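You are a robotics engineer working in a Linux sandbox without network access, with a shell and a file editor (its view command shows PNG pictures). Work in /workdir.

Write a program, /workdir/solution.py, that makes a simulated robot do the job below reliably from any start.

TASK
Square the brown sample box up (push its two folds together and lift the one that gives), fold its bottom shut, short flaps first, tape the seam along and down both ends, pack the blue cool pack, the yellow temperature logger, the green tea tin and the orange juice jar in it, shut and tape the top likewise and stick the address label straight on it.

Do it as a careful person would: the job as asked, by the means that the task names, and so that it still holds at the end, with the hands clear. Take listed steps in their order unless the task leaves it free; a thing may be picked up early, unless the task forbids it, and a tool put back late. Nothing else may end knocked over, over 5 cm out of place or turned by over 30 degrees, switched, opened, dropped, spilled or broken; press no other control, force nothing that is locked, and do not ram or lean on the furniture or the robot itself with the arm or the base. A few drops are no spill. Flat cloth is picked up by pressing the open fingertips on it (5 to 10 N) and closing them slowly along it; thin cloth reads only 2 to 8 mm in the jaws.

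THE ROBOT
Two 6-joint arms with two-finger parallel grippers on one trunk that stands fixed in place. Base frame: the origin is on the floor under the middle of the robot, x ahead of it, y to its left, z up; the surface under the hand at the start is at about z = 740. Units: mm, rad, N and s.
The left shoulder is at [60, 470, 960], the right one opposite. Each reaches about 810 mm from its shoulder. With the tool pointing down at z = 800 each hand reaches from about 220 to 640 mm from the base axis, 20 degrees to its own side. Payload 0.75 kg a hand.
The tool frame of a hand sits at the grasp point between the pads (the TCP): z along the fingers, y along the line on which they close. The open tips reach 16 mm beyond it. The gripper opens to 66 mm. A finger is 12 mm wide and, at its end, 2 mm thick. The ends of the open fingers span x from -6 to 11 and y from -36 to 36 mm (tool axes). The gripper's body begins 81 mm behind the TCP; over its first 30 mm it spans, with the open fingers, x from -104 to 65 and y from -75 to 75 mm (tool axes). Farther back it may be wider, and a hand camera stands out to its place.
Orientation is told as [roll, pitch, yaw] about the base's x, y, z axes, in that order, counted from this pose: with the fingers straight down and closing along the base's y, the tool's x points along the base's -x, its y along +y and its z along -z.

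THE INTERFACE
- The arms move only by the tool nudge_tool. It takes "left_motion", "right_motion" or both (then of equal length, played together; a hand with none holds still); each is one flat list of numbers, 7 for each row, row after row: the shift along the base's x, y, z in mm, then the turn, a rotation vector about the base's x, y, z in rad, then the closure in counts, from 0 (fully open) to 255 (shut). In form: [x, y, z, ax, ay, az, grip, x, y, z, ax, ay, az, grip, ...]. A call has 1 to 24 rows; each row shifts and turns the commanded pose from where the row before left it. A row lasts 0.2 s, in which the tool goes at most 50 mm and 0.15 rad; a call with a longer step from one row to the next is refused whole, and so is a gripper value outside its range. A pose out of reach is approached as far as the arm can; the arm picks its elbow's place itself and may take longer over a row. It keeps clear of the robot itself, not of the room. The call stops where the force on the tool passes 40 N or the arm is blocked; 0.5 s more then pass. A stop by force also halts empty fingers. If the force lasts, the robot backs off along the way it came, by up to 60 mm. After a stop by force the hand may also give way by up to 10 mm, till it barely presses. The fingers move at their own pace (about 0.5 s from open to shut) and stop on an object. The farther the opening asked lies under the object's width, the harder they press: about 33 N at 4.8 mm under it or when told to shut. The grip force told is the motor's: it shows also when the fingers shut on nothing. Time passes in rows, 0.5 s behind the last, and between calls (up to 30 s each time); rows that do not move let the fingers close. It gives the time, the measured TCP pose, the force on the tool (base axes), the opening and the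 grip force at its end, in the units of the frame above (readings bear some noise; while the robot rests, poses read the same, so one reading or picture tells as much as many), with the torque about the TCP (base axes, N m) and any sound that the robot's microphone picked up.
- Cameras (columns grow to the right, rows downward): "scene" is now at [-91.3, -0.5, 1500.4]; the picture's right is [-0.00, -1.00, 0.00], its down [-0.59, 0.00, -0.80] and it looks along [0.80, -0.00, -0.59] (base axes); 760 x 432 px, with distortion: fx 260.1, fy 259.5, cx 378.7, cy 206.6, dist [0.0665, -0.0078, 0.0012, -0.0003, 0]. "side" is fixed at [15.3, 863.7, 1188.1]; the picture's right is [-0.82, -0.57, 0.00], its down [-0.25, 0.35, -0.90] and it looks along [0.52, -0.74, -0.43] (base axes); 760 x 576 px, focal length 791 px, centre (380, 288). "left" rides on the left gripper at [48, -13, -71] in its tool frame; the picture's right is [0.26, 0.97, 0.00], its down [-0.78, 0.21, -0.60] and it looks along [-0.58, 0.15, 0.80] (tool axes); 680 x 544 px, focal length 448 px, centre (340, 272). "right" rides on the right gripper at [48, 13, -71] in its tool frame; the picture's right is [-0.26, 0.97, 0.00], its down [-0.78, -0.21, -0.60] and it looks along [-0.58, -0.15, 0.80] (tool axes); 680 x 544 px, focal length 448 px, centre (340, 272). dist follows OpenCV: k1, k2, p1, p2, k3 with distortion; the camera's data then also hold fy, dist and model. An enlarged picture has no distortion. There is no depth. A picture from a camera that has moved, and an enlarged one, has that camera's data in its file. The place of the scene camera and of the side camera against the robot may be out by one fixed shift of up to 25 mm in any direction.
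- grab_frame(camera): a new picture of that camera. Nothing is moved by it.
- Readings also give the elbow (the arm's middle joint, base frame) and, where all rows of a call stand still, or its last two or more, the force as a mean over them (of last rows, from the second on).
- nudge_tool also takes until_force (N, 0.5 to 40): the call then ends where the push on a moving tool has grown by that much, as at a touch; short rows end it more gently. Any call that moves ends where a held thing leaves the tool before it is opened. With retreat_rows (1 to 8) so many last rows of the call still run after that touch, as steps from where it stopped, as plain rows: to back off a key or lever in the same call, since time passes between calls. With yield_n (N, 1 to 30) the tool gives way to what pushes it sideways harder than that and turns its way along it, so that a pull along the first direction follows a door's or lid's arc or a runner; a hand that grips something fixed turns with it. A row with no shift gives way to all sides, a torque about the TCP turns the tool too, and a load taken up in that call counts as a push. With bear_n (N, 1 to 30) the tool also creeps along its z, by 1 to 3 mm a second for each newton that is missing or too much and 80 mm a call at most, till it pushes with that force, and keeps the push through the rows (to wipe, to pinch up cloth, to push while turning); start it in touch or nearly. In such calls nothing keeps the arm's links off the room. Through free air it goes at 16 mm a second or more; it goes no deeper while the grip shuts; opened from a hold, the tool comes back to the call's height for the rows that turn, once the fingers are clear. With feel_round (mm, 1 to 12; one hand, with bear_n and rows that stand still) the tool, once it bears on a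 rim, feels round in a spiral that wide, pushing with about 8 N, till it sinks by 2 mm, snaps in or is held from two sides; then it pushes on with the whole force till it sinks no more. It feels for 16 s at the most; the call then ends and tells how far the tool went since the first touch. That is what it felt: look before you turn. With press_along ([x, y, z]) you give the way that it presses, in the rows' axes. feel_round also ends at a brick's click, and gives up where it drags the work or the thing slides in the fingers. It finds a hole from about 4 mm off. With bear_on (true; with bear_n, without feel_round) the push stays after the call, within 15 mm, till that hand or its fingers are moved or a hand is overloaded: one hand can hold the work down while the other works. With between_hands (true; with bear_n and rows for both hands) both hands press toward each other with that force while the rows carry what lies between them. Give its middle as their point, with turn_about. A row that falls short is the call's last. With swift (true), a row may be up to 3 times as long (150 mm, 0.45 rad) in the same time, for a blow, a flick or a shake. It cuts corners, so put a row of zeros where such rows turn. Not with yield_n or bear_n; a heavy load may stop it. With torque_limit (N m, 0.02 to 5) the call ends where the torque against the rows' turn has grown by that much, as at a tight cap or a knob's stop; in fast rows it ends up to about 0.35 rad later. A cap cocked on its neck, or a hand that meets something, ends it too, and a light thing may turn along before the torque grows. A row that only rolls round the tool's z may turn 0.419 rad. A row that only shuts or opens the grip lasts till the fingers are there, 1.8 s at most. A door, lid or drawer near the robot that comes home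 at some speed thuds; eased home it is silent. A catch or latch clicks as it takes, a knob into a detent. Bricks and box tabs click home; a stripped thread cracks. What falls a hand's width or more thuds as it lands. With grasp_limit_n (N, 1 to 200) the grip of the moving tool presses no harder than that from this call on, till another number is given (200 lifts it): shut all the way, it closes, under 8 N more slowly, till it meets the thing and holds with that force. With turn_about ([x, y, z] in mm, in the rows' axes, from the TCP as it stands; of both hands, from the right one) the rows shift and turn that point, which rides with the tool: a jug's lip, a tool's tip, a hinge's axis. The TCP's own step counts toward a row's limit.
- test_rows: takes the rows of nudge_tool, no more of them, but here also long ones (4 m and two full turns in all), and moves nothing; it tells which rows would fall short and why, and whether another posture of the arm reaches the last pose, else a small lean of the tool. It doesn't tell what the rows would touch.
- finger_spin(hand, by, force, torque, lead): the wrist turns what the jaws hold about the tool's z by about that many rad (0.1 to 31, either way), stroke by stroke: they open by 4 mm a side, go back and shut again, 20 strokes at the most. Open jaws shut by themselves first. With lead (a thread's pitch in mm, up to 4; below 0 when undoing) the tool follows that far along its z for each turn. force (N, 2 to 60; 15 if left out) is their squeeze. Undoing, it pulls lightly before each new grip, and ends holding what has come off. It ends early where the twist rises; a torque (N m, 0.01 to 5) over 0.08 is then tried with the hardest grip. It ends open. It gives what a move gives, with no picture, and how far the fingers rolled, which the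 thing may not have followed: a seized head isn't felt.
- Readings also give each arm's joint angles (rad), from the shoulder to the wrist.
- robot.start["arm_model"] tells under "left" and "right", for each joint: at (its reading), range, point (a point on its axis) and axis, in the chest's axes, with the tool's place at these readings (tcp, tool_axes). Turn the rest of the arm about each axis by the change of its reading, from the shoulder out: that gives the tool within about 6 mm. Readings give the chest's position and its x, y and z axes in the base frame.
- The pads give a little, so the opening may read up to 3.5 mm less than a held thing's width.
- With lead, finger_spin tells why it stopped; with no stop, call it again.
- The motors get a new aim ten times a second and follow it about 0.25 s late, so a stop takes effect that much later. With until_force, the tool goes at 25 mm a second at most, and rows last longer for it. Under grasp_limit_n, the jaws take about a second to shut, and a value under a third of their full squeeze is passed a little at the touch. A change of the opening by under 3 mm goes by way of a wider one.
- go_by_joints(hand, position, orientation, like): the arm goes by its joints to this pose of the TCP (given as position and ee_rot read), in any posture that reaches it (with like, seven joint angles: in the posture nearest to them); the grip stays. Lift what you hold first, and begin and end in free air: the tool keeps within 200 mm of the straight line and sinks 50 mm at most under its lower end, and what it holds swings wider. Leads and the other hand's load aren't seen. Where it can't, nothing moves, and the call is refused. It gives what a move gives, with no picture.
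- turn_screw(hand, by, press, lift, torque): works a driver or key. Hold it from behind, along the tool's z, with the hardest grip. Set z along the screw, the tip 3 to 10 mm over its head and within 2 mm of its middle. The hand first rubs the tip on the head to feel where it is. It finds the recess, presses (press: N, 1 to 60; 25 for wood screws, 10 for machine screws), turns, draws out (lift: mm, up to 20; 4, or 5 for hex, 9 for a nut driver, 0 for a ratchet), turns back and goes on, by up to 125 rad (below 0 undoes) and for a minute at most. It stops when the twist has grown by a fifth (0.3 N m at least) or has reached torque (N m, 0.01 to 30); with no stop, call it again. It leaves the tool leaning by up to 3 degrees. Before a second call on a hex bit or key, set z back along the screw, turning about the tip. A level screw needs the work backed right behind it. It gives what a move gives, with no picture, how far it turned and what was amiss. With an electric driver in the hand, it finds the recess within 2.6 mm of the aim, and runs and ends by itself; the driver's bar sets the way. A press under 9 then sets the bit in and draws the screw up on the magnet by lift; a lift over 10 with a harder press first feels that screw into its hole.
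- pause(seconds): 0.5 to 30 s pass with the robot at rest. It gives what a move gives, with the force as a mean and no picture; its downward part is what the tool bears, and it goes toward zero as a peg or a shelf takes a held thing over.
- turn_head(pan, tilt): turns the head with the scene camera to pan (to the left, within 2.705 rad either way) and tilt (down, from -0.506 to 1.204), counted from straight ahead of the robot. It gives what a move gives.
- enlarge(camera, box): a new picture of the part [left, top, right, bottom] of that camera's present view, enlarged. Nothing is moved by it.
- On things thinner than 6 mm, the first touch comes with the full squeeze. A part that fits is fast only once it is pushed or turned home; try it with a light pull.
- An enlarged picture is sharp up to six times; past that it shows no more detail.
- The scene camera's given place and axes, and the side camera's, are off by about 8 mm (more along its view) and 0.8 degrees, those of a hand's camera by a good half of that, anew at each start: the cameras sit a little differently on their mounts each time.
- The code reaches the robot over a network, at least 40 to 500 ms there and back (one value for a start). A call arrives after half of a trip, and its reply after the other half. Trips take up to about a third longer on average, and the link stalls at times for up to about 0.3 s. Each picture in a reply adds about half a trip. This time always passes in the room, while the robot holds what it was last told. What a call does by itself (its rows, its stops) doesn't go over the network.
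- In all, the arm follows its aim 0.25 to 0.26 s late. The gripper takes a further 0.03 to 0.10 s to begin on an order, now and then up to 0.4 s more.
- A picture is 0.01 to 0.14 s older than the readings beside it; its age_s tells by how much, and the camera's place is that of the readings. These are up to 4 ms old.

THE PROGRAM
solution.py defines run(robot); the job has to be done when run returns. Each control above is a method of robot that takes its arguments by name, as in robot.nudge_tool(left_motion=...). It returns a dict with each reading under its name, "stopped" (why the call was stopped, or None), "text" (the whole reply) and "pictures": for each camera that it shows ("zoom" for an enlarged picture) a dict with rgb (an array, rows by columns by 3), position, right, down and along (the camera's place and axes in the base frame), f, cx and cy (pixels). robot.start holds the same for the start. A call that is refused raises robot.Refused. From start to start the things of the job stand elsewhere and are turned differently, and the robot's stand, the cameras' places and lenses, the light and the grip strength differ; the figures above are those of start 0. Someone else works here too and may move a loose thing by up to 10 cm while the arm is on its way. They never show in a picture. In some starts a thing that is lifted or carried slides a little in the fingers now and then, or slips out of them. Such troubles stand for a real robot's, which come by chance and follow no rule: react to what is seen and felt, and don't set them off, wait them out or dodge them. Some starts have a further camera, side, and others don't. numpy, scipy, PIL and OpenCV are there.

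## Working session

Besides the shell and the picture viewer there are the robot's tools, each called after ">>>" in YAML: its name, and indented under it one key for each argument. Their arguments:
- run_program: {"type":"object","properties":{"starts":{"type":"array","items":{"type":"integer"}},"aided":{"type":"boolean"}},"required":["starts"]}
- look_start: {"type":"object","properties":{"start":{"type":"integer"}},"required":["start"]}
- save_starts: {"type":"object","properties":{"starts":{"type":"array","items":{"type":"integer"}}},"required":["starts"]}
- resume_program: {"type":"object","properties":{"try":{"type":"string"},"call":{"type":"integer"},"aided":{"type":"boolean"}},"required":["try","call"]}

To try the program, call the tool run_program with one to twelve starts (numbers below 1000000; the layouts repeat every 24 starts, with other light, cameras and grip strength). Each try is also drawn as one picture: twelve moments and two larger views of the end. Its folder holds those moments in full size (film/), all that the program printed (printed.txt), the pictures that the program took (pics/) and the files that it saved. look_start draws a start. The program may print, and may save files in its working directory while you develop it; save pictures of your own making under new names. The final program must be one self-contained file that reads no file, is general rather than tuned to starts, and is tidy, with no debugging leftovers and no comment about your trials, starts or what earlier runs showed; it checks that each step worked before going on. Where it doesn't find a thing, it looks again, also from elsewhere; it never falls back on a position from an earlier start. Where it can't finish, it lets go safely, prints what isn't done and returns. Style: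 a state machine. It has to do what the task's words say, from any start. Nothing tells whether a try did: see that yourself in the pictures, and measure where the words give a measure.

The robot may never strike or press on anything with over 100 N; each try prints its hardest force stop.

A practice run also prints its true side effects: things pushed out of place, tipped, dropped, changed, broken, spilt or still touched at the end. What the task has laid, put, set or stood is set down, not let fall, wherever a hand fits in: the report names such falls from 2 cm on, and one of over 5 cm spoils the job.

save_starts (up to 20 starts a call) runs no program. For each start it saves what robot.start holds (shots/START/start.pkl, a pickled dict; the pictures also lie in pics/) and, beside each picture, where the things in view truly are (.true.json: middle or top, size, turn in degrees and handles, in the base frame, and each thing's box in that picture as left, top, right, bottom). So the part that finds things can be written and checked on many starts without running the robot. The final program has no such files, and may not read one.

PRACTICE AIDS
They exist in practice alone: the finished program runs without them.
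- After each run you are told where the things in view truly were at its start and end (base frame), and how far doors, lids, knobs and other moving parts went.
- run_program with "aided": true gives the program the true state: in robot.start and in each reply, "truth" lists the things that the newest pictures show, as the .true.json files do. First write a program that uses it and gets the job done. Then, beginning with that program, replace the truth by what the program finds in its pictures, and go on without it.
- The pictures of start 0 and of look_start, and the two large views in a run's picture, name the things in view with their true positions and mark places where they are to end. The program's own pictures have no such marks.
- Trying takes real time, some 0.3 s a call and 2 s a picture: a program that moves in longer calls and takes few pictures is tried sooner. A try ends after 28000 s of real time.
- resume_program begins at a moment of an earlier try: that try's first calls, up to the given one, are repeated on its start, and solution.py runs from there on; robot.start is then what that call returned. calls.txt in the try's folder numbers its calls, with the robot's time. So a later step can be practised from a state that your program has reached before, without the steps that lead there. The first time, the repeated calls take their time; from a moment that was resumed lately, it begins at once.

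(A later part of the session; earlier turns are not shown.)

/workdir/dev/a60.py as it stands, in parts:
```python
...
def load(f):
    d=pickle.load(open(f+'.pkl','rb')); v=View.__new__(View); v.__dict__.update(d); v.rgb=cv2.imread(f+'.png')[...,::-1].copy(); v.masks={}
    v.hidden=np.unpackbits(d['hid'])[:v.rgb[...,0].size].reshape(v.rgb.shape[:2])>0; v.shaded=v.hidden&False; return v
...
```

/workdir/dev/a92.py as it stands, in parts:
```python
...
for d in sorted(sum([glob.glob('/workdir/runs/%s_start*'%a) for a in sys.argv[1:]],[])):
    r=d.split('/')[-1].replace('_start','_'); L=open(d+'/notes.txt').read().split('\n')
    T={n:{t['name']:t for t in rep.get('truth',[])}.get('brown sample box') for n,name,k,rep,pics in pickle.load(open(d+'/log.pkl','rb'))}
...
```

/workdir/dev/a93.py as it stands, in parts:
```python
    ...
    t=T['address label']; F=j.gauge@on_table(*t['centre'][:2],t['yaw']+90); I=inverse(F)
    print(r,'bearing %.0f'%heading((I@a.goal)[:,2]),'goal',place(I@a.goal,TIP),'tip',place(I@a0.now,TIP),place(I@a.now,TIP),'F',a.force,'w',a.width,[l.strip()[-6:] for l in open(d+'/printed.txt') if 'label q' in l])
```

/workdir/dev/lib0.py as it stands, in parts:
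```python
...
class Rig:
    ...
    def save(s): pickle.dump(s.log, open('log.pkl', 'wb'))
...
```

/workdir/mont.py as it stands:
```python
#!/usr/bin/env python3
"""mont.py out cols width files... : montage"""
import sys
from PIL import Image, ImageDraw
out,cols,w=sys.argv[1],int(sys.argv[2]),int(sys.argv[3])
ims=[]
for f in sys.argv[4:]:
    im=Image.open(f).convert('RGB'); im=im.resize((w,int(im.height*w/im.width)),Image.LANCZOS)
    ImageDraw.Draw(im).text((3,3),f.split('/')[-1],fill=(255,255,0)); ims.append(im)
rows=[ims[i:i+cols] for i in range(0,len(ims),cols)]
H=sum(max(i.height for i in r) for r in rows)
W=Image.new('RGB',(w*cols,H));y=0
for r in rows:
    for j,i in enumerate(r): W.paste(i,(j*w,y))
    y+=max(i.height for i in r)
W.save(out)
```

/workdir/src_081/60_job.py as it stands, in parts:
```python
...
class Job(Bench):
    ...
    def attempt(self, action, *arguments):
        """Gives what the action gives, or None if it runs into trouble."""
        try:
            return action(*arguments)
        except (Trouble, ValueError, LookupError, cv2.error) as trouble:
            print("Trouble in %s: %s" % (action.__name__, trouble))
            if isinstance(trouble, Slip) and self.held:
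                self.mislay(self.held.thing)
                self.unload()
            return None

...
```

```bash
cd /workdir && cat src/50_things.py src/55_paths.py
```

```text
# ---------------------------------------------------------------- finding things

COLOURS = {                     # hue from and to, saturations at which it begins to count and counts fully, least value
    "card": (14, 48, 0.1, 0.36, 0.08), "orange": (14, 44, 0.45, 0.58, 0.12), "red": (-25, 12, 0.33, 0.48, 0.1),
    "yellow": (40, 72, 0.25, 0.4, 0.2), "green": (90, 172, 0.17, 0.32, 0.08), "blue": (185, 228, 0.3, 0.46, 0.1)}
ON_TABLE, IN_HAND = (60, 60, 0, 0, 0, 25), (15, 2, 3, 0, 10, 0)     # how far a thing may lie off its guess
END, SIDE, TOP, FLOOR = 123.7, 88.7, 52.5, -45.3                    # the squared box's faces, from its middle
LONG_HINGE, SHORT_HINGE = (87.0, 50.5), (122.0, 46.7)               # how far out and how far up
ROLL, ROLLER = vec(82, 26.3, 30), vec(182.5, -36.3, 30)             # in the tape gun's frame
LABEL_HEIGHT = 75.0


def colour_mask(view, colour):
    """How much each pixel has of this colour, from zero to one."""
    if colour not in view.masks:
        hue, saturation, value = hsv(cv2.GaussianBlur(view.rgb, (0, 0), 0.7))
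        if colour == "white":
            usual, brightest = np.percentile(value * (saturation < 0.3), (55, 99.9))
            view.masks[colour] = (saturation < 0.3) & (value > max((usual + brightest) / 2, 1.5 * usual))
        else:
            first, last, faint, full, least = COLOURS[colour]
            view.masks[colour] = ((hue > first) & (hue < last) & (value > least)) * np.clip((saturation - faint) / (full - faint), 0, 1)
        if colour == "card":        # in deep shade it is only a little less blue than the table
            red, green, blue = cv2.GaussianBlur(np.float32(view.rgb) + 1, (0, 0), 1.6).transpose(2, 0, 1)
            shaded = (value > 0.07) & (value < 0.24) & (saturation < 0.36) & (red > 0.85 * green)
            view.masks[colour] = np.maximum(view.masks[colour], shaded * np.clip((green / blue - 1.07) / 0.09, 0, 1))
    return view.masks[colour] * np.float32(~(view.hidden | view.shaded))


def tape_contrast(view, face, places):
    """How much redder than the card a strip along a face's x axis is at both its edges, at these places."""
    def contrast(x):
        red, green, blue = np.log(view.plan(face @ shift(x, 0, 0), 3, 48, 1).mean(0) + 4).T
        redness = np.convolve(2 * red - green - blue, np.ones(7) / 7, "same")
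        return max(min(redness[middle + 17 * side] - redness[middle + 31 * side] for side in (1, -1)) for middle in range(34, 63))

    return vec(*map(contrast, places))


def areas_in_box(view, centre):
    """How much of each of the goods shows in the open box. The jar is told by its cap, which glare is not to pass for."""
    *coloured, pale = [np.uint8(view.plan(centre, 80, 110, 1, colour_mask(view, thing.colours[-1])) > 0.5) for thing in goods()]
    others = cv2.morphologyEx(cv2.medianBlur(sum(coloured), 5), cv2.MORPH_CLOSE, np.ones((31, 31)))
    cap = cv2.morphologyEx(pale * (cv2.dilate(others, np.ones((11, 11))) == 0), cv2.MORPH_OPEN, np.ones((7, 7)))
    return [patch.sum() for patch in (*coloured, cap)]


def spot_signs(view):
    """Blocks for the wide white signs that lean at the back of the table."""
    plan = view.plan(on_table(740, 0, 0), 220, 600, 4, colour_mask(view, "white"))
    patches = cv2.morphologyEx(np.uint8(plan.T > 0.5), cv2.MORPH_CLOSE, np.ones((5, 5)))
    signs = []
    for contour in cv2.findContours(patches, cv2.RETR_EXTERNAL, cv2.CHAIN_APPROX_SIMPLE)[0]:
        corners = cv2.approxPolyDP(cv2.convexHull(contour), 4, True)[:, 0] * 4 + (520, -600)
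        for a, b in zip(corners, np.roll(corners, -1, axis=0)):
            if a[1] - b[1] > 250:
                foot = on_table(*(a + b) / 2, heading(a - b) - 90)
                signs.append(Block(foot @ turn(Y, 30) @ shift(50, 0, 150), (50, np.linalg.norm(a - b) / 2, 150)))
    return signs


def brick(xs, ys, zs, rounded=0.0):
    corners = np.array(list(itertools.product(xs, ys, zs)), float)
    inward = np.sign(corners.mean(0) - corners) * rounded * 0.6
    return np.vstack([corners + inward * (1 - axis) for axis in (X, Y, Z)]) if rounded else corners


def drum(radius, zs, x=0.0, y=0.0):
    return np.array([(x + radius * cos(a), y + radius * sin(a), z) for z in zs for a in range(0, 360, 15)])


class Outline:
    """Points on the visible outline of a thing's parts, and where their colours end in a picture."""

    def __init__(self, view, colours, parts, reach):
        points = np.vstack(parts)
        pixels = view.project(points)
        self.view, self.scale = view, view.focal[0] / max(place(inverse(view.pose), points)[:, 2].mean(), 60)
        spacing = max(2.5, np.ptp(np.clip(pixels, 0, 700), axis=0).sum() / 110)
        drawn, starts, rows = np.zeros(view.rgb.shape[:2], np.uint8), np.cumsum([0, *map(len, parts)]), []
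        for i in sorted(range(len(parts)), key=lambda i: -np.linalg.norm(parts[i].mean(0) - view.eye)):
            label = 1 + colours.index(colours[i])
            order = starts[i] + paint(drawn, pixels[starts[i]:starts[i + 1]], label)
            order = np.r_[order, order[0]]
            round_it = np.r_[0, np.cumsum(np.linalg.norm(np.diff(pixels[order], axis=0), axis=1))]
            share, side = np.modf(np.interp(np.arange(0.5, min(round_it[-1], 9000), spacing), round_it, range(len(order))))
            rows.append(np.column_stack([order[side.astype(int)], order[side.astype(int) + 1], share, 0 * share + label]))
        first, second, share, label = np.vstack(rows).T
        self.first, self.second, self.share = first.astype(int), second.astype(int), share[:, None]
        tangent = pixels[self.second] - pixels[self.first]
        self.normal = tangent[:, ::-1] * (1, -1) / (np.linalg.norm(tangent, axis=1, keepdims=True) + 1e-9)
        spots = self.spots(points)

        def beside(image, offset, outside):
            return ndimage.map_coordinates(image, (spots + offset * self.normal).T[::-1], order=0, cval=outside)

        covered = np.uint8(view.hidden | view.shaded)
        within = beside(drawn, -1.5, 255)
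        rim = ((within == label) | (within == 255)) & (beside(drawn, 2, 0) != label) & (beside(drawn, 4, 0) != label)
        rim &= np.array([colour is not None for colour in colours])[label.astype(int) - 1]
        clear = beside(covered, -2, 1) + beside(covered, 2, 1) == 0
        self.found, self.good = spots.copy(), np.zeros(len(spots), bool)
        for colour in set(colours) - {None}:
            chosen = rim & clear & (label == 1 + colours.index(colour))
            self.search(colour_mask(view, colour), covered, chosen, max(reach * self.scale, 2.5))
        self.seen, self.unseen = (rim & clear).sum(), (rim & ~clear).sum()

    def spots(self, points):
        pixels = self.view.project(points)
        return pixels[self.first] * (1 - self.share) + pixels[self.second] * self.share

    def search(self, mask, covered, chosen, reach):
        """Moves the chosen points to where the colour falls off most steeply."""
        pitch = reach / 20
        width = max(8, round(2.5 / pitch))
        offsets = np.arange(-20 - width, 21 + width) * pitch
        lines = self.found[chosen, None] + self.normal[chosen, None] * offsets[:, None]
        sums, unseen = np.cumsum(sample(mask, lines), axis=1), np.cumsum(sample(covered, lines, 1), axis=1)
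        fall = (2 * sums[:, width:-width] - sums[:, :-2 * width] - sums[:, 2 * width:]
                - unseen[:, 2 * width:] + unseen[:, width:-width]) / width
        offsets = offsets[width:-width] + pitch / 2
        best = (fall - 0.25 * np.abs(offsets) / reach).argmax(1)
        self.found[chosen] += self.normal[chosen] * offsets[best, None]
        self.good[chosen] = fall[np.arange(len(best)), best] > 0.25

    def misses(self, points):
        return ((self.spots(points) - self.found) * self.normal).sum(1)[self.good] / self.scale


class Thing:
    """Convex coloured parts in a frame that rests on the table. The first part is the one that catches the eye."""

    reaches = (16, 10, 6, 4)    # how far from the outline its edges are looked for, round by round
    enough = 0.5                # so much of the outline has to agree with a picture
    glimpse = 0.4               # the same for a picture from close by, which shows only a part

    def __init__(self, name, symmetry, *parts):
        self.name, self.symmetry = name, symmetry
        self.colours, self.solids = map(list, zip(*parts))
        self.frame = None
        self.way_home = None    # the poses it went through when it was lifted from its place
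        self.astray = False     # whether it has got out of its place through the robot
        self.shape = self.play = np.zeros(0)

    @property
    def period(self):
        """The angle by which the thing can be turned on the table and look the same."""
        return self.symmetry

    def parts(self, shape):
        return self.solids

    def points(self):
        return place(self.frame, np.vstack(self.parts(self.shape)))

    def off(self, frame):
        """How far the thing lies from a frame: its shift in mm and its turn in degrees, added up."""
        moved = inverse(frame) @ self.frame
        return np.linalg.norm(moved[:2, 3]) + abs(wrap(heading(moved[:, 0]), self.period)) * self.period / 360

    @property
    def home(self):
        return on_table(*self.way_home[0][:2, 3], heading(self.way_home[0][:, 0]))

    def is_home(self):
        return not self.shape.any() and self.off(self.home) < 35

    def blocks(self):
        return [Block(self.frame @ pose((part.min(0) + part.max(0)) / 2), np.ptp(part, axis=0) / 2) for part in self.parts(self.shape)]

    def fit(self, views, guess, freedom=ON_TABLE, reaches=None, dice=None, doubt=0.0):
        """Gives the share of the outline that agrees with the pictures, the frame and the shape that fit best.

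        Of the hidden outline, the share `doubt` counts as not agreeing.
        """
        spread, reaches = np.r_[freedom, self.play], reaches or self.reaches
        free = np.eye(len(spread))[:, spread > 0]
        values = np.zeros(free.shape[1]) if dice is None else dice.normal(0, np.r_[spread[:6] / 4, self.play]) @ free

        def state(v):
            return guess @ twist((free @ v)[:6]), self.shape + (free @ v)[6:]

        def misses(v):
            frame, shape = state(v)
            points = place(frame, np.vstack(self.parts(shape)))
            return np.concatenate([outline.misses(points) for outline in outlines])

        for reach in reaches:
            frame, shape = state(values)
            outlines = [Outline(view, self.colours, [place(frame, part) for part in self.parts(shape)], reach) for view in views]
            values = robust_fit(misses, values, spread[spread > 0], max(reach / 4, 0.8), rounds=2)
        agreed = (np.abs(misses(values)) < max(2.5, reaches[-1] / 3)).sum()
        seen, unseen = np.sum([(outline.seen, outline.unseen) for outline in outlines], axis=0)
        return (agreed / max(seen + doubt * unseen, 0.35 * (seen + unseen), 1), *state(values))

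    def shows_in(self, view):
        """Whether a picture from close by shows the thing where it was last known to be."""
        return self.fit([view], self.frame, (8, 8, 0, 0, 0, 6), (8, 5))[0] > self.glimpse

    def track(self, view):
        """The best fit near where the thing was last known to be; one that shifts it has to be clearly better."""
        def likelihood(fit):
            return fit[0] - np.interp(self.off(fit[1]), (10, 30), (0, 0.1))

        dice = np.random.default_rng(0)
        best = max((self.fit([view], self.frame, reaches=self.reaches[first:]) for first in (0, -3)), key=likelihood)
        for _ in range(8):
            if best[0] < 0.85:
                best = max(best, self.fit([view], self.frame, dice=dice), key=likelihood)
        elsewhere = self.try_patches(view) if self.astray and best[0] < 0.7 else best
        return elsewhere if elsewhere[0] > best[0] + 0.1 else best

    def stances(self):
        """The shapes in which the thing is looked for when it has been lost."""
        return [self.shape]

    def spot(self, view, *more_views):
        """The best fit anywhere in a picture."""
        fits, known = [], self.shape
        for self.shape in self.stances():
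            fits.append(self.try_patches(view, more_views))
        self.shape = known
        return max(fits, key=lambda fit: fit[0])

    def try_patches(self, view, more_views=()):
        """Tries the thing on every patch of its colour; gives the best fit."""
        def likelihood(fit):
            turned = 0 if self.frame is None else wrap(heading(fit[1][:, 0]) - heading(self.frame[:, 0]), self.period)
            return fit[0] - abs(turned) / 600

        middle = self.parts(self.shape)[0].mean(0)
        area = np.prod(np.ptp(self.parts(self.shape)[0], axis=0)[:2])
        mask = cv2.morphologyEx(np.uint8(colour_mask(view, self.colours[0]) > 0.6), cv2.MORPH_CLOSE, np.ones((3, 3)))
        _, _, stats, centres = cv2.connectedComponentsWithStats(mask)
        fits = []
        for pixels, at in zip(stats[1:, 4], view.at_height(centres[1:], TABLE + middle[2])):
            size = pixels * (np.linalg.norm(at - view.eye) / view.focal[0]) ** 2 / area
            if 0.15 < size < 6 and 120 < at[0] < 850 and abs(at[1]) < 780:
                fits += [self.fit([view], on_table(*at[:2], yaw) @ shift(*-middle[:2], 0), reaches=[*area ** 0.5 * vec(0.45, 0.2)], doubt=0.4)
                         for yaw in range(0, self.period, 30)]
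        fits = sorted(fits, key=lambda fit: -fit[0])[:4]
        return max([self.fit([view, *more_views], fit[1], doubt=0.4) for fit in fits], key=likelihood, default=(0.0, None, None))


class Box(Thing):
    """The box. Its shape: the angle of its corners, then how far its upper flaps (+x, -x, +y, -y) are folded in."""

    reaches = (40, 22, 12, 6, 4)
    glimpse = 0.3

    def __init__(self):
        super().__init__("box", 180, *[("card", None)] * 5)
        self.stage = "lying"
        self.shape, self.play = vec(2, 0, 0, 0, 0), np.zeros(5)

    def middle(self, shape):
        """The box's own axes in its frame: x across, y along it, z toward the end that is worked on."""
        if self.stage == "lying":
            return shift(0, -WIDTH / 2 * cos(shape[0]), SIDE + WIDTH / 2 * (sin(shape[0]) - 1)) @ turn(Y, -90)
        return shift(0, 0, HALF_TUBE if self.stage == "bottom" else TOP)

    @property
    def centre(self):
        return self.frame @ self.middle(self.shape)

    @property
    def top(self):
        """Axes on the shut upper end: x along the seam, the way the tape is laid."""
        return self.centre @ shift(0, 0, TOP) @ turn(Z, 90)

    def end_wall(self, angle):
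        """Axes on the end wall where the tape ends (0) or begins (180): x runs down it."""
        return self.top @ turn(Z, angle) @ shift(END, 0, 0) @ turn(Y, 90)

    def parts(self, shape):
        across = sin(shape[0]) * X - cos(shape[0]) * Y
        walls = [(s * WIDTH / 2 * across, s * Y, LENGTH / 2, LONG_HINGE[1]) for s in (1, -1)]
        walls += [(s * LENGTH / 2 * Y, -s * across, WIDTH / 2, SHORT_HINGE[1]) for s in (1, -1)]
        tube, flaps = [], []
        for (middle, along, half, up), angle in zip(walls, shape[1:]):
            outward = vec(along[1], -along[0], 0)
            way, face = cos(angle) * Z - sin(angle) * outward, sin(angle) * Z + cos(angle) * outward
            tube += [middle + (SIDE - WIDTH / 2) * outward + end * along + z * Z
                     for end in (-half, half) for z in (-TOP if self.stage == "top" else -up - FLAP, up)]
            flaps.append([middle + 2 * outward + up * Z + CARD / 2 * face + length * way + end * along
                          for length in (-2, FLAP) for end in (3 - half, half - 3)])
        return [place(self.middle(shape), part) for part in [tube] + flaps]

    def stances(self):
        return [vec(angle, 0, 0, 0, 0) for angle in (2, 45, 88)] if self.stage == "lying" else [self.shape]

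    def stands_out(self, view, flap, angle):
        """Whether card is seen where a flap would show beside the box if it stood at this angle."""
        outlines = np.zeros((2, *view.rgb.shape[:2]), np.uint8)
        for image, shape in zip(outlines, (self.shape, np.where(np.arange(5) == flap, angle, self.shape))):
            for part in self.parts(shape):
                paint(image, view.project(place(self.frame, part)), 1)
        beside = (outlines[1] > cv2.dilate(outlines[0], np.ones((5, 5), np.uint8))) & ~view.hidden & ~view.shaded
        return colour_mask(view, "card")[beside].sum() / max(beside.sum(), 150)

    def blocks(self):
        points = np.vstack(self.parts(self.shape))
        return [Block(self.frame @ pose((points.min(0) + points.max(0)) / 2), np.ptp(points, axis=0) / 2)]


class Label(Thing):
    """The label on its feeder; its -x end overhangs."""

    enough = 0.8

    def __init__(self):
        super().__init__("address label", 180, ("white", brick((-57, 57), (-38, 38), (LABEL_HEIGHT,) * 2)))

    def blocks(self):
        return [Block(self.frame @ shift(26, 0, LABEL_HEIGHT / 2), (57, 62, LABEL_HEIGHT / 2))]


class Tippable(Thing):
    """A thing that may land on another side when it falls. Its shape: the angle by which it is tipped over."""

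    angles = (0, 90)

    def __init__(self, *description):
        super().__init__(*description)
        self.shape, self.play = vec(0), vec(0)

    def stances(self):
        return [vec(angle) for angle in self.angles] if self.astray else [self.shape]


class TapeGun(Tippable):
    """The gun as it lies on its side plate; its frame is under the place where it is gripped, x toward its nose."""

    glimpse = 0.15
    angles = (0, 90, 124, 180)

    def __init__(self):
        handle = "red", brick((-108, 16), (-10.6, 10.6), (15, 45), 6)
        super().__init__("tape gun", 360, ("red", drum(37, (54, 56), *ROLL[:2])), ("orange", drum(54, (5, 55), *ROLL[:2])),
                         ("red", drum(37, (4, 6), *ROLL[:2])), handle)
        self.colours.append(None)       # the plate mirrors what is round it
        self.handle = Thing("handle", 360, handle)

    @staticmethod
    def seat(shape):
        """The gun's own axes in its frame. On edge it rests on its tail and its roller, and may lean on its roll."""
        rise, lift = {90: (7.4, -5.5), 124: (6.3, -1)}.get(shape[0], (0, 0))
        return shift(0, 0, 30 + lift) @ turn(Y, -rise) @ turn(X, shape[0]) @ shift(0, 0, -30)

    def parts(self, shape):
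        if not shape[0]:
            return self.solids
        hub, roll, covered_hub, handle = self.solids
        plate = vec((9, 41, 0), (9, -15, 0), (140, -27, 0), (117, 41, 0))
        flat_parts = () if shape[0] % 180 else (hub, np.maximum(covered_hub, 41 * Y), plate)
        return [place(self.seat(shape), part) for part in (handle, roll, *flat_parts)]

    def track(self, view):
        """The roll fits however the gun is turned, so the handle has to agree by itself."""
        agreement, frame, shape = super().track(view)
        return min(agreement, self.handle.fit([view], frame @ self.seat(shape), (4, 4, 4, 0, 3, 3), (6, 4))[0] + 0.25), frame, shape


class Vessel(Tippable):
    """A thing that stands upright, or lies with its top toward its frame's x."""

    glimpse = 0.3

    @property
    def period(self):
        return 360 if self.shape[0] else self.symmetry

    def seat(self, shape):
        """The vessel's own axes in its frame. Where it lies on its side, its own x is up."""
        width, _, height = np.ptp(np.vstack(self.solids), axis=0)
        return shift(-height / 2, 0, width / 2 + 1) @ turn(Y, 90) @ HALF_TURN if shape[0] else np.eye(4)

    def parts(self, shape):
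        return [place(self.seat(shape), part) for part in self.solids]


def goods():
    return [Thing("cool pack", 180, ("blue", brick((-55, 55), (-27, 27), (0, 24), 5))),
            Thing("temperature logger", 180, ("yellow", brick((-37.5, 37.5), (-20, 20), (0, 20), 4))),
            Vessel("tea tin", 30, ("green", drum(26, (0, 40)))),
            Vessel("juice jar", 90, ("orange", brick((-21, 21), (-21, 21), (0, 44), 6)), ("white", drum(16.5, (46, 61))))]
# ---------------------------------------------------------------- where the hands go

SLIDE = 135.0                   # how far the box is slid to the right while it is squared
OFF_END = END + 12              # where the middle of the gun's roller is while it rolls on an end wall
GUN_GRIP = aim((5, 0, 31), -Z, -Y)


def tips(frame, at, along, closing, point=TIP):
    """The tool pose that puts a point of the fingertips at a place given in `frame`."""
    return frame @ aim(at, along, closing) @ pose(-point)


def raised(T, height):
    return shift(0, 0, height) @ T


def on_flat_box(frame, sign, height=0.0):
    return tips(frame, (-20, sign * 150 - WIDTH / 2, 11 + height), (sin(15), 0, -cos(15)), Y)


def on_fold(frame, sign, angle, back=0.0):
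    """A hand on the lying box when its corners have opened to `angle`.

    The left fingertips stand on the table and lean so that their corners meet the middle of the fold. The right
    hand has one finger behind its fold and the other just over the box.
    """
    frame = frame @ shift(0, sign * back, 0)
    if sign < 0:
        return on_right_wall(frame, angle, np.interp(angle, (2, 90, 132), (170, 161, 155)), np.interp(angle, (108, 132), (80, 66)))
    steep = min(65, 130 - angle)
    at = (0, LENGTH / 2 + 1, 10 * cos(steep) + np.interp(angle, (30, 45, 60), (0, 4, 10)))
    return tips(frame, at, (0, -cos(steep), -sin(steep)), X, vec(-1.3, 0, 16))


def on_right_wall(frame, angle, out=155.0, steep=66.0):
    off = np.interp(angle, (2, 90), (8, 4))
    at = (0, -LENGTH / 2 - out * cos(angle) - off * sin(angle), 3.7 + out * sin(angle) - off * cos(angle))
    return tips(frame, at, (0, cos(steep), -sin(steep)), Y, vec(4, -33, 16))


def on_end(sign, height, roll, lean):
    """Fingertips on an end wall, in the box's axes. At no roll they stand side by side and a lean points them down."""
    return tips(shift(0, sign * END, height) @ turn(Y, roll), (0, 0, 0), (0, -sign * cos(lean), -sin(lean)), sign * X)


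def standing_up(box, sign, station):
    """This and the next two give a list of the box's poses on its way, each with a hand's hold on it."""
    lifted, upright = raised(box.centre, 90), raised(station, HALF_TUBE - 1)
    poses = [box.centre, lifted, *between(lifted, raised(upright, 40), 3), upright]
    return [(B, on_end(sign, 0, 60, lean)) for B, lean in zip(poses, (28, 28, 20, 12, 4, 4))]    # aslant they keep it square


def shifting(box, sign, station):
    """The box is lifted while it stands on its flaps, and slid once it stands on its bottom."""
    lift, height, roll, lean = (15, 8, 230, -52) if box.stage == "bottom" else (0, 25, 220, -65)
    first, last = box.centre, station @ box.middle(box.shape)
    poses = [first, raised(first, lift), *between(raised(first, lift), raised(last, lift), 3), raised(last, -1)]
    return [(B, on_end(1, height, roll, lean) if sign > 0 else on_end(-1, height - 3, -54, 54)) for B in poses]


def turning_over(box, sign, station):
    poses = [box.centre] + [raised(station, 178) @ turn(Y, angle) for angle in range(0, -181, -30)]
    poses.append(raised(poses[-1], TOP - 179))
    return [(B, on_end(sign, -15, 180, lean)) for B, lean in zip(poses, (-35, -35, -15, 0, 0, 0, 15, 35, 35))]


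def flap_point(hinge, angle, length, off):
    """How far out and up a point beside a flap's outer face lies when the flap is folded in by `angle`."""
    return hinge[0] - length * sin(angle) + off * cos(angle), hinge[1] + length * cos(angle) + off * sin(angle)


def on_short_flap(centre, sign, angle):
    out, up = flap_point(SHORT_HINGE, angle, 70, 3)
    steep = np.interp(angle, (0, 90, 150), (50, 70, 90))
    return tips(centre, (0, sign * (out - 2), up), (0, -sign * cos(steep), -sin(steep)), -sign * X, vec(-1.3, 0, 16))


def on_long_flap(centre, sign, angle):
    out, up = flap_point(LONG_HINGE, angle, np.interp(angle, (40, 90), (68, 62)), 6)
    return tips(centre @ shift(sign * out, 0, up) @ turn(Z, 25), (0, 0, 0), (-sign * cos(52), 0, -sin(52)), sign * Y)


def inside_long_flap(centre, sign, angle):
    out, up = flap_point(LONG_HINGE, angle, 62, -6)
    return tips(centre, (sign * out, sign * 10, up), (sign * np.interp(-angle, (0, 60), (0, 0.3)), -sign * 0.5, -0.87), sign * X)


def astride_seam(top, height):
    return tips(top, (40, 0, height), (-cos(55), 0, -sin(55)), Y)


def beside_seam(top, along, aside, veer):
    return tips(top @ shift(along, -aside, 4) @ turn(Z, veer), (0, 0, 0), (0, cos(45), -sin(45)), -X)


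def gun_at(top, along, height, slope, lean=0.0):
    """The gun's frame with its roller over the seam and its handle rising by `slope` from the way it goes.

    Where the handle lies flat it veers toward the shoulder, which cannot lift the gun at full stretch, and the gun is
    canted to keep the hand off the robot's plate. Where it is steep the gun is aimed a little aside, as the wrist gives,
    and may be made to lean.
    """
    nose, cant = vec(-cos(slope), 0, -sin(slope)), turn(X, np.interp(slope, (30, 60), (14, 0)), (0, 0, -22))
    aside, veer = np.interp(slope, (66, 105), (0, 6)), turn(Y, np.interp(slope, (30, 60, 100, 125), (9, lean, lean, 9)))
    return top @ cant @ pose((along, aside, height), np.column_stack([nose, np.cross(Y, nose), Y])) @ veer @ pose(-ROLLER)


def on_edge(T, aside):
    """The way up with the gun. Hanging flat it would swivel in the fingers, so it is rolled on edge on its nose."""
    level = pose(T[:3, 3]) @ turn(Z, heading(T[:, 0]))
    grip = turn(X, np.degrees(np.arcsin(T[2, 1]))) @ inverse(level) @ T
    return [level @ shift(0, aside + more, height) @ turn(Z, yaw) @ turn(X, roll) @ turn(Z, -dip) @ grip
            for roll, dip, yaw, more, height in ((30, 0, 0, 0, 13), (58, 18, -3, 15, 66), (73, 18, -22, 15, 150))]


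def tail_grip(swivel):
    """A grip on the end of the gun's handle, from the side of its plate before the gun has swivelled in the fingers."""
    return aim((-85, 0, 30), (sin(swivel), 0, cos(swivel)), -Y)


def straight_up(T):
    return [raised(T, 110)]


def item_grip(height, lean):
    return aim((0, 0, height), (-sin(lean), 0, -cos(lean)), -Y)


def label_grip(bearing):
    """A pinch on the label's overhanging corner, clear of the feeder's edge."""
    at = (np.interp(bearing, (45, 90), (-42, -50)), -21, LABEL_HEIGHT)
    return tips(np.eye(4), at, (cos(35) * cos(bearing), cos(35) * sin(bearing), -sin(35)), Z)
```

```bash
cd /workdir && ls runs | head -20; ls runs/001_start0 runs/001_start0/pics runs/002_start*/pics 2>/dev/null | head -70; ls v | head -50
```

```text
003_start0
004_start3
005_start20
005_start27
005_start3
005_start44
006_start3
007_start3
008_start3
009_start3
010_start3
011_start3
012_start3
013_start3
014_start3
015_start3
016_start3
017_start3
018_start3
019_start3
a.png
all0.png
all1.png
b.png
cal3.pkl
fits.pkl
m.png
m1.png
m2.png
n.png
```

View /workdir/runs/081_start159/film.png

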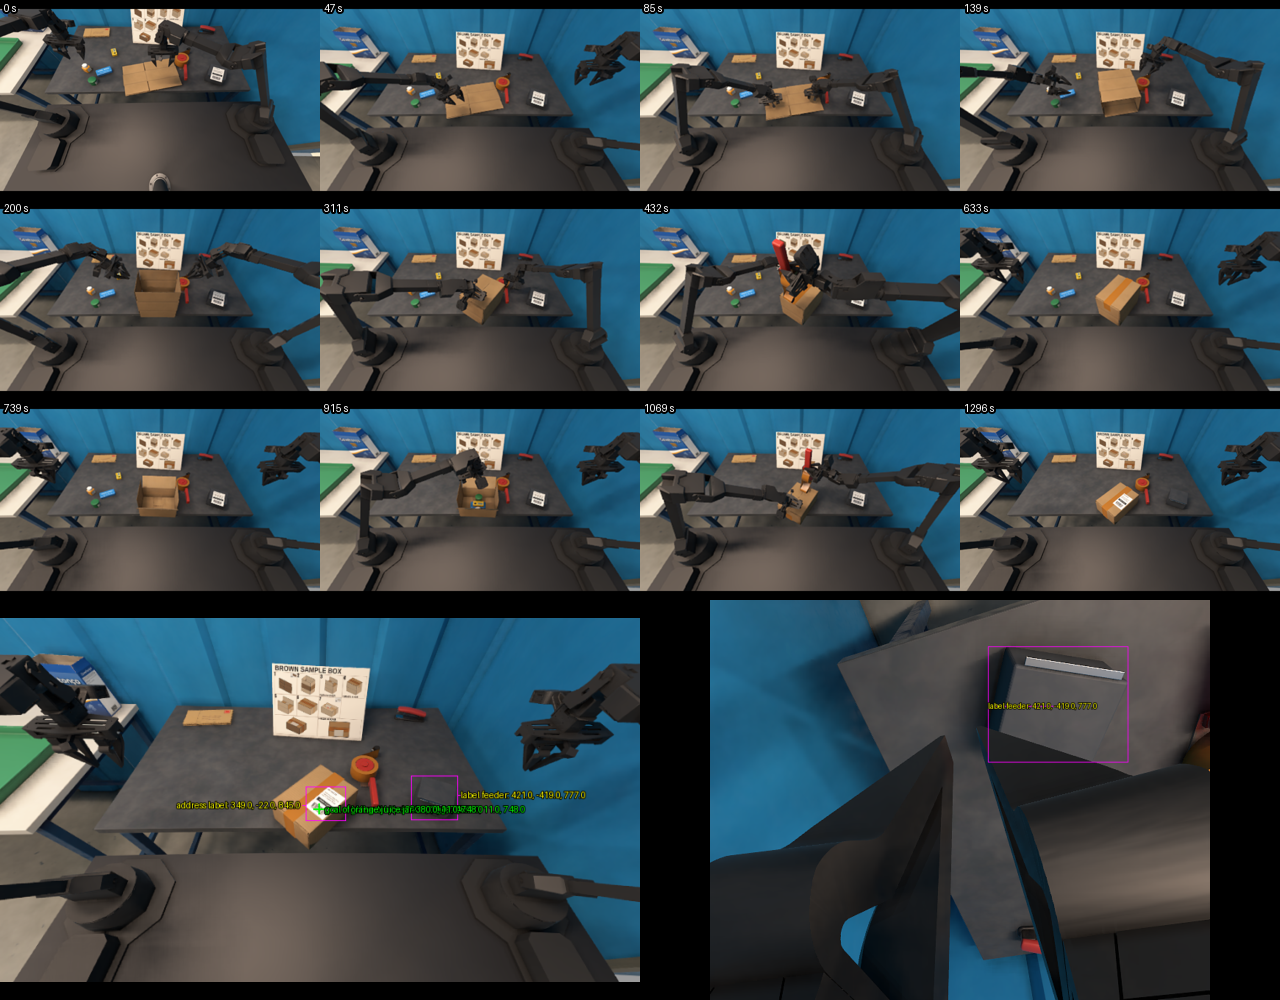

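```bash
cd /workdir && ls runs/003_start0 runs/003_start0/pics runs/004_start3/pics 2>/dev/null | head -50; grep -il card dev/e*.py | head; du -sh runs; df -h . | tail -1
```

```text
runs/003_start0:
calls.txt
film
film.png
pics
printed.txt
solution.py

runs/003_start0/pics:
000_left.json
000_left.png
000_right.json
000_right.png
000_scene.json
000_scene.png
000_side.json
000_side.png
002_zoom.json
002_zoom.png
003_zoom.json
003_zoom.png
004_zoom.json
004_zoom.png
005_zoom.json
005_zoom.png
006_zoom.json
006_zoom.png
007_zoom.json
007_zoom.png

runs/004_start3/pics:
000_left.json
000_left.png
000_right.json
000_right.png
000_scene.json
000_scene.png
000_side.json
000_side.png
014_right.json
014_right.png
017_right.json
017_right.png
019_right.json
019_right.png
022_right.json
022_right.png
024_right.json
024_right.png
028_right.json
12G	runs
/dev/vda        252G   14G   68G  17% /
```

```bash
cd /workdir && python3 mont.py v/m.png 3 500 runs/003_start0/pics/00[2-7]_zoom.png
```

```text
(no output)
```

View /workdir/v/m.png

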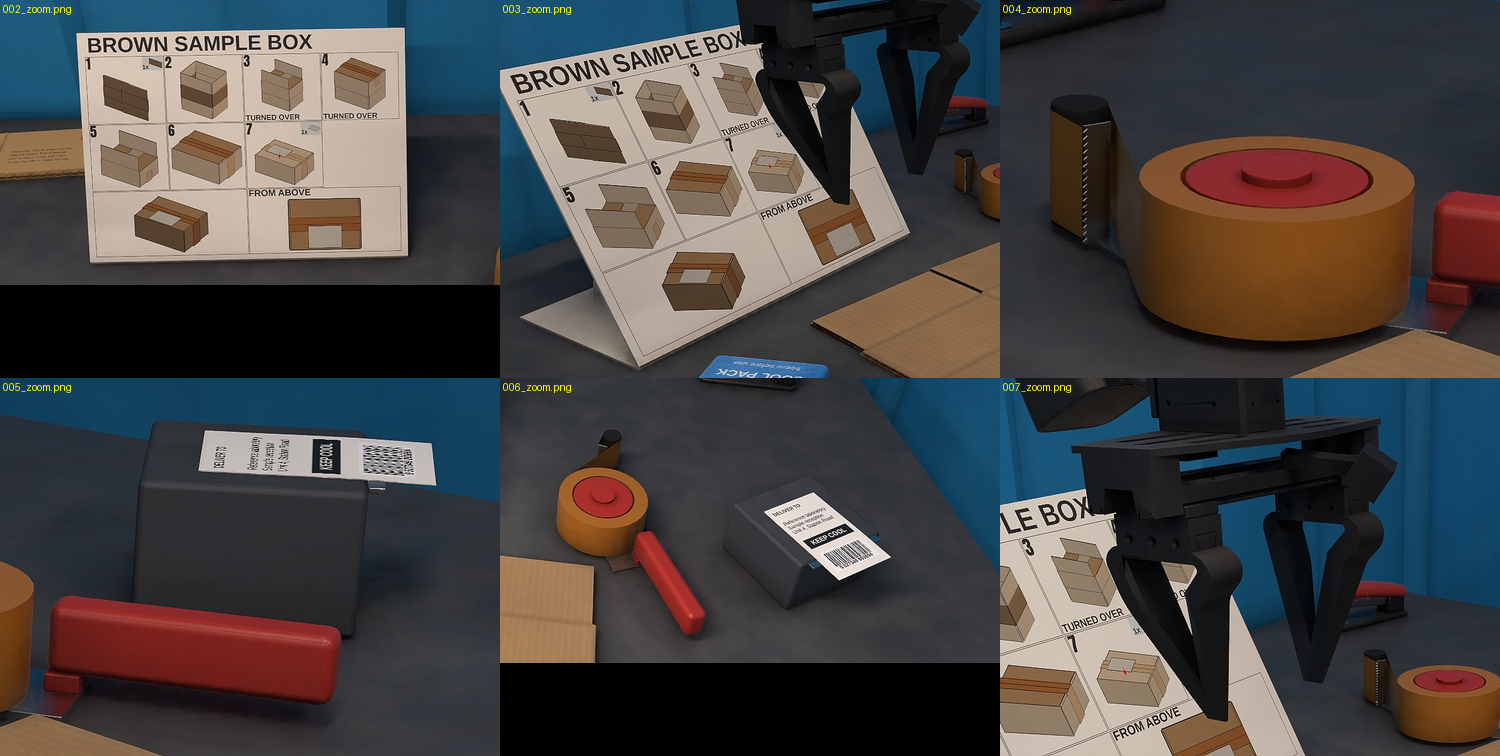

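```bash
cd /workdir && ls shots/0/pics; python3 - <<'E'
import json
t=json.load(open('shots/0/pics/000_scene.true.json'))
s=json.dumps(t); print(len(s))
for it in (t if isinstance(t,list) else t.get('things',t)):
    if isinstance(it,dict) and ('label' in it.get('name','') or 'jar' in it.get('name','') or 'goal' in json.dumps(it)): print(json.dumps(it)[:500])
print(type(t), list(t)[:10] if isinstance(t,dict) else '')
E
python3 - <<'E'
from PIL import Image
a=Image.open('/workdir/runs/003_start0/pics/003_zoom.png'); b=Image.open('/workdir/runs/003_start0/pics/002_zoom.png'); print(a.size,b.size)
b.crop((115,70,625,400)).resize((1530,990),Image.LANCZOS).save('/workdir/v/m.png')
E
```

```text
000_left.json
000_left.png
000_left.true.json
000_right.json
000_right.png
000_right.true.json
000_scene.json
000_scene.png
000_scene.true.json
000_side.json
000_side.png
000_side.true.json
3392
{"name": "orange juice jar", "centre": [375.0, 510.0, 770.0], "size": [44.0, 44.0, 61.0], "yaw": 165.0, "tilt": 0, "foot_top_z": [740.0, 801.0], "box": [198, 299, 224, 323]}
{"name": "address label", "centre": [561.0, -421.0, 815.0], "size": [76.0, 114.0, 0.0], "yaw": -66.0, "tilt": 0, "foot_top_z": [814.0, 816.0], "box": [485, 248, 514, 264]}
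<class 'dict'> ['time_s', 'things']
(760, 576) (760, 434)
```

View /workdir/v/m.png

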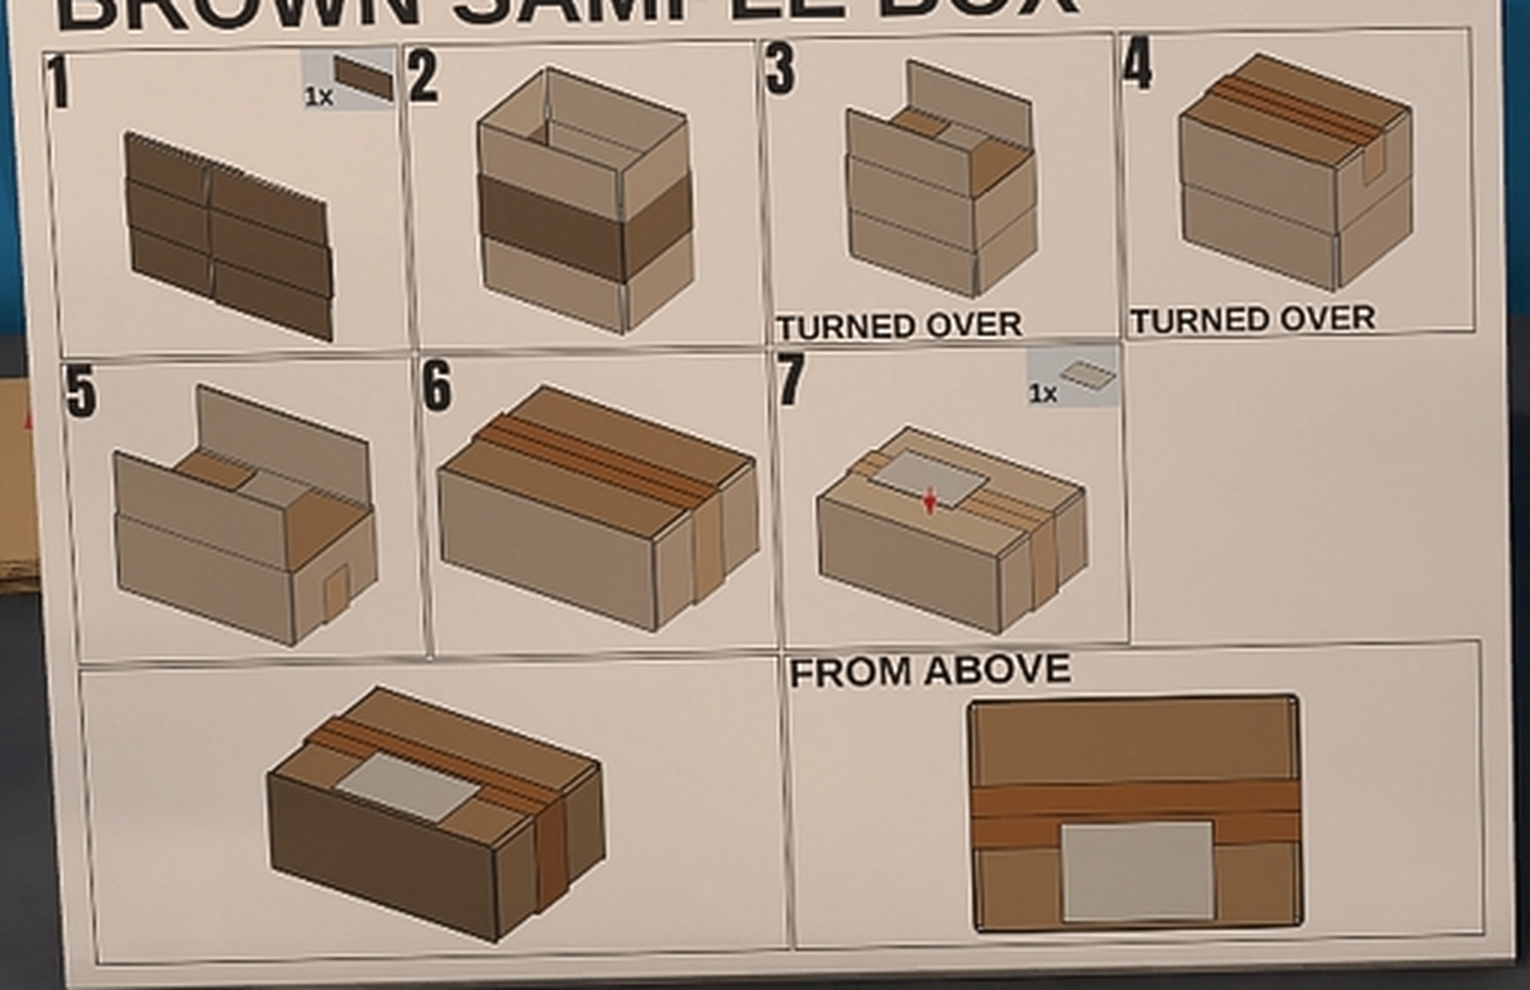

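```bash
cd /workdir && for r in 06 07 08; do for d in runs/${r}*_start*; do [ -f $d/notes.txt ] && grep -H "^T\|Trouble" $d/notes.txt | cut -c1-150; done; done | sed 's#runs/##; s#/notes.txt##' | awk -F: '{print}' | grep -v "^07[4-9]\|^06[6-9]" | cut -c1-140 | tail -90
```

```text
(no output)
```

```bash
cd /workdir && grep -m3 -n " T \|^ *T" runs/080_start137/notes.txt | cut -c1-200; for r in 06 07 08; do for d in runs/${r}*_start*; do [ -f $d/printed.txt ] && grep -H "Trouble" $d/printed.txt | cut -c1-170; done; done | sed 's#runs/##; s#/printed.txt##; s/_start/_/; s/Trouble in //' | grep -v "^07[4-9]\|^06[6-9]" | cut -c1-110 | tail -70
```

```text
117:  T 281 pack a pose was out of reach
122:  T 291 check_packed the cool pack is not in the box
129:  T 303 pack a pose was out of reach
065_21:563 fold_long_flaps: I cannot bring the box to its place
065_21:564 ease_off: the left arm does not reach
065_21:675 fold_long_flaps: I cannot bring the box to its place
065_21:676 ease_off: the left arm does not reach
065_21:785 fold_long_flaps: I cannot bring the box to its place
065_21:786 ease_off: the left arm does not reach
065_21:898 fold_long_flaps: I cannot bring the box to its place
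065_21:899 ease_off: the left arm does not reach
065_23:58 square_up: stopped in row 13 (left hand): the force on the tool passed its limit at 40 N
065_23:216 check_tape: the tape has gaps
065_23:375 pack: a pose was out of reach
065_23:385 check_packed: the temperature logger is not in the box
065_23:578 check_tape: the tape has gaps
073_131:104 square_up: the box sprang back to 33 degrees
073_135:206 tape: the right arm does not reach
073_135:225 check_tape: the seam is not taped
073_135:300 tape: a pose was out of reach
073_135:320 check_tape: the seam is not taped
073_136:273 pack: stopped in row 8 (left hand): the held thing left the tool
073_136:283 check_packed: the cool pack is not in the box
073_137:214 check_tape: the tape has gaps
073_137:296 check_tape: the tape has gaps
073_137:378 check_tape: the tape has gaps
073_137:454 check_tape: the tape has gaps
073_137:625 pack: stopped in row 8 (left hand): the force on the tool passed its limit at 40 N
073_137:627 ease_off: a pose was out of reach
073_137:637 check_packed: the temperature logger is not in the box
073_139:354 pack: stopped in row 8 (left hand): the held thing left the tool
073_139:364 check_packed: the juice jar is not in the box
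073_140:441 check_gun: stopped in row 12 (right hand): the held thing left the tool
073_140:484 take_gun: I cannot find the tape gun
073_140:533 take_gun: I cannot find the tape gun
073_140:578 take_gun: I cannot find the tape gun
073_140:620 take_gun: I cannot find the tape gun
073_140:627 hold_shut: the left arm does not reach
073_140:632 hold_shut: the left arm does not reach
073_143:284 pack: a pose was out of reach
073_143:294 check_packed: the temperature logger is not in the box
080_137:281 pack: a pose was out of reach
080_137:291 check_packed: the cool pack is not in the box
080_137:303 pack: a pose was out of reach
080_137:305 ease_off: a pose was out of reach
080_137:315 check_packed: the cool pack is not in the box
080_137:352 pack: stopped in row 8 (left hand): the force on the tool passed its limit at 40 N
080_137:354 ease_off: a pose was out of reach
080_137:364 check_packed: the temperature logger is not in the box
080_137:549 return_gun: stopped in row 13 (right hand): the held thing left the tool
080_144:199 check_tape: the seam is not taped
080_144:273 check_tape: the seam is not taped
080_145:296 pack: stopped in row 5 (left hand): the force on the tool passed its limit at 40 N
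080_145:306 check_packed: the temperature logger is not in the box
080_146:297 pack: the temperature logger slipped out of my fingers
080_146:298 ease_off: stopped in row 1 (left hand): the held thing left the tool
080_146:307 check_packed: the temperature logger is not in the box
080_146:321 pack: a pose was out of reach
080_146:331 check_packed: the temperature logger is not in the box
080_149:187 return_gun: stopped in row 13 (right hand): the held thing left the tool
080_150:261 pack: stopped in row 8 (left hand): the held thing left the tool
080_150:271 check_packed: the cool pack is not in the box
080_151:218 check_tape: the tape has gaps
080_151:311 turn_over: a pose was out of reach
080_151:392 pack: stopped in row 8 (left hand): the held thing left the tool
080_151:402 check_packed: the cool pack is not in the box
080_151:604 return_gun: stopped in row 8 (right hand): the held thing left the tool
080_153:272 pack: stopped in row 8 (left hand): the held thing left the tool
080_153:282 check_packed: the cool pack is not in the box
080_153:393 pack: stopped in row 7 (left hand): the held thing left the tool
080_153:403 check_packed: the juice jar is not in the box
081_159:237 check_tape: the tape has gaps
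081_164:214 check_tape: the tape has gaps
```

```bash
cd /workdir && grep -n "== \(check_gun\|tape\|return_gun\|take_gun\)" runs/081_start164/notes.txt runs/081_start159/notes.txt | cut -c1-100 | head -24; cat gp | head -40
```

```text
runs/081_start164/notes.txt:40:== take_gun bottom call 148 t 278 cpu 19
runs/081_start164/notes.txt:45:== check_gun bottom call 159 t 299 cpu 20
runs/081_start164/notes.txt:47:== tape bottom call 162 t 305 cpu 20
runs/081_start164/notes.txt:82:== return_gun bottom call 194 t 374 cpu 21
runs/081_start164/notes.txt:98:== take_gun bottom call 228 t 436 cpu 23
runs/081_start164/notes.txt:103:== check_gun bottom call 239 t 458 cpu 24
runs/081_start164/notes.txt:105:== tape bottom call 242 t 464 cpu 24
runs/081_start164/notes.txt:139:== return_gun bottom call 272 t 531 cpu 25
runs/081_start164/notes.txt:226:== take_gun top call 511 t 940 cpu 38
runs/081_start164/notes.txt:231:== check_gun top call 522 t 962 cpu 39
runs/081_start164/notes.txt:233:== tape top call 525 t 968 cpu 39
runs/081_start164/notes.txt:270:== return_gun top call 558 t 1041 cpu 40
runs/081_start159/notes.txt:40:== take_gun bottom call 152 t 298 cpu 19
runs/081_start159/notes.txt:45:== check_gun bottom call 163 t 321 cpu 21
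runs/081_start159/notes.txt:47:== take_gun bottom call 172 t 342 cpu 21
runs/081_start159/notes.txt:52:== check_gun bottom call 182 t 357 cpu 23
runs/081_start159/notes.txt:54:== tape bottom call 185 t 363 cpu 23
runs/081_start159/notes.txt:89:== return_gun bottom call 217 t 435 cpu 24
runs/081_start159/notes.txt:105:== take_gun bottom call 251 t 501 cpu 26
runs/081_start159/notes.txt:110:== check_gun bottom call 262 t 524 cpu 28
runs/081_start159/notes.txt:112:== tape bottom call 265 t 530 cpu 28
runs/081_start159/notes.txt:148:== return_gun bottom call 297 t 602 cpu 29
runs/081_start159/notes.txt:231:== take_gun top call 522 t 1020 cpu 42
runs/081_start159/notes.txt:236:== check_gun top call 533 t 1042 cpu 44
#!/usr/bin/env python3
# gp run_start first last : true gun in hand / roller over the box
import sys,pickle,glob
sys.path.insert(0,'/workdir/dev')
import lib
from lib import *
r=glob.glob('/workdir/runs/'+sys.argv[1].replace('_','_start'))[0]
class U(pickle.Unpickler):
    def persistent_load(s,n): return getattr(lib,n)
S={d['n']:d for d in U(open(r+'/snaps.pkl','rb')).load()}
for n,name,k,rep,pics in pickle.load(open(r+'/log.pkl','rb')):
    if int(sys.argv[2])<=n<=int(sys.argv[3]) and n in S:
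        d=S[n]; T={t['name']:t for t in rep.get('truth',[])}
        if 'red tape gun' not in T or 'gauge' not in d['state']: continue
        t=T['red tape gun']; a=Arm.__new__(Arm); a.__dict__.update(d['arms'][1]); g=d['state']['gauge']; top=d['state']['box'].top
        G=a.now@inverse(GUN_GRIP); c,h=place(inverse(G)@g,[t['centre'],t['handles'][0]]); c0,h0=ROLL+(-36.8,-10,-1),ROLL+(-130.6,-26.6,-1); H=d['state'].get('held'); G2=a.now@inverse(H.grip) if H else G
        v,v0=c-h,c0-h0; pitch=np.degrees(np.arctan2(v[2],v[0])); yaw=heading(v)-heading(v0)
        F=G@pose(h)@turn(Y,-pitch)@turn(Z,yaw)@pose(-h0)
        print(n,'grip',place(inverse(F),a.now[:3,3]).round()[::2],'pitch %.0f yaw %.0f'%(pitch,yaw),'tilt',t['tilt'],'read',place(inverse(top)@G2,ROLLER).round(),'true',place(inverse(top)@F,ROLLER).round(),'w',a.width,rep.get('heard') or '')
```

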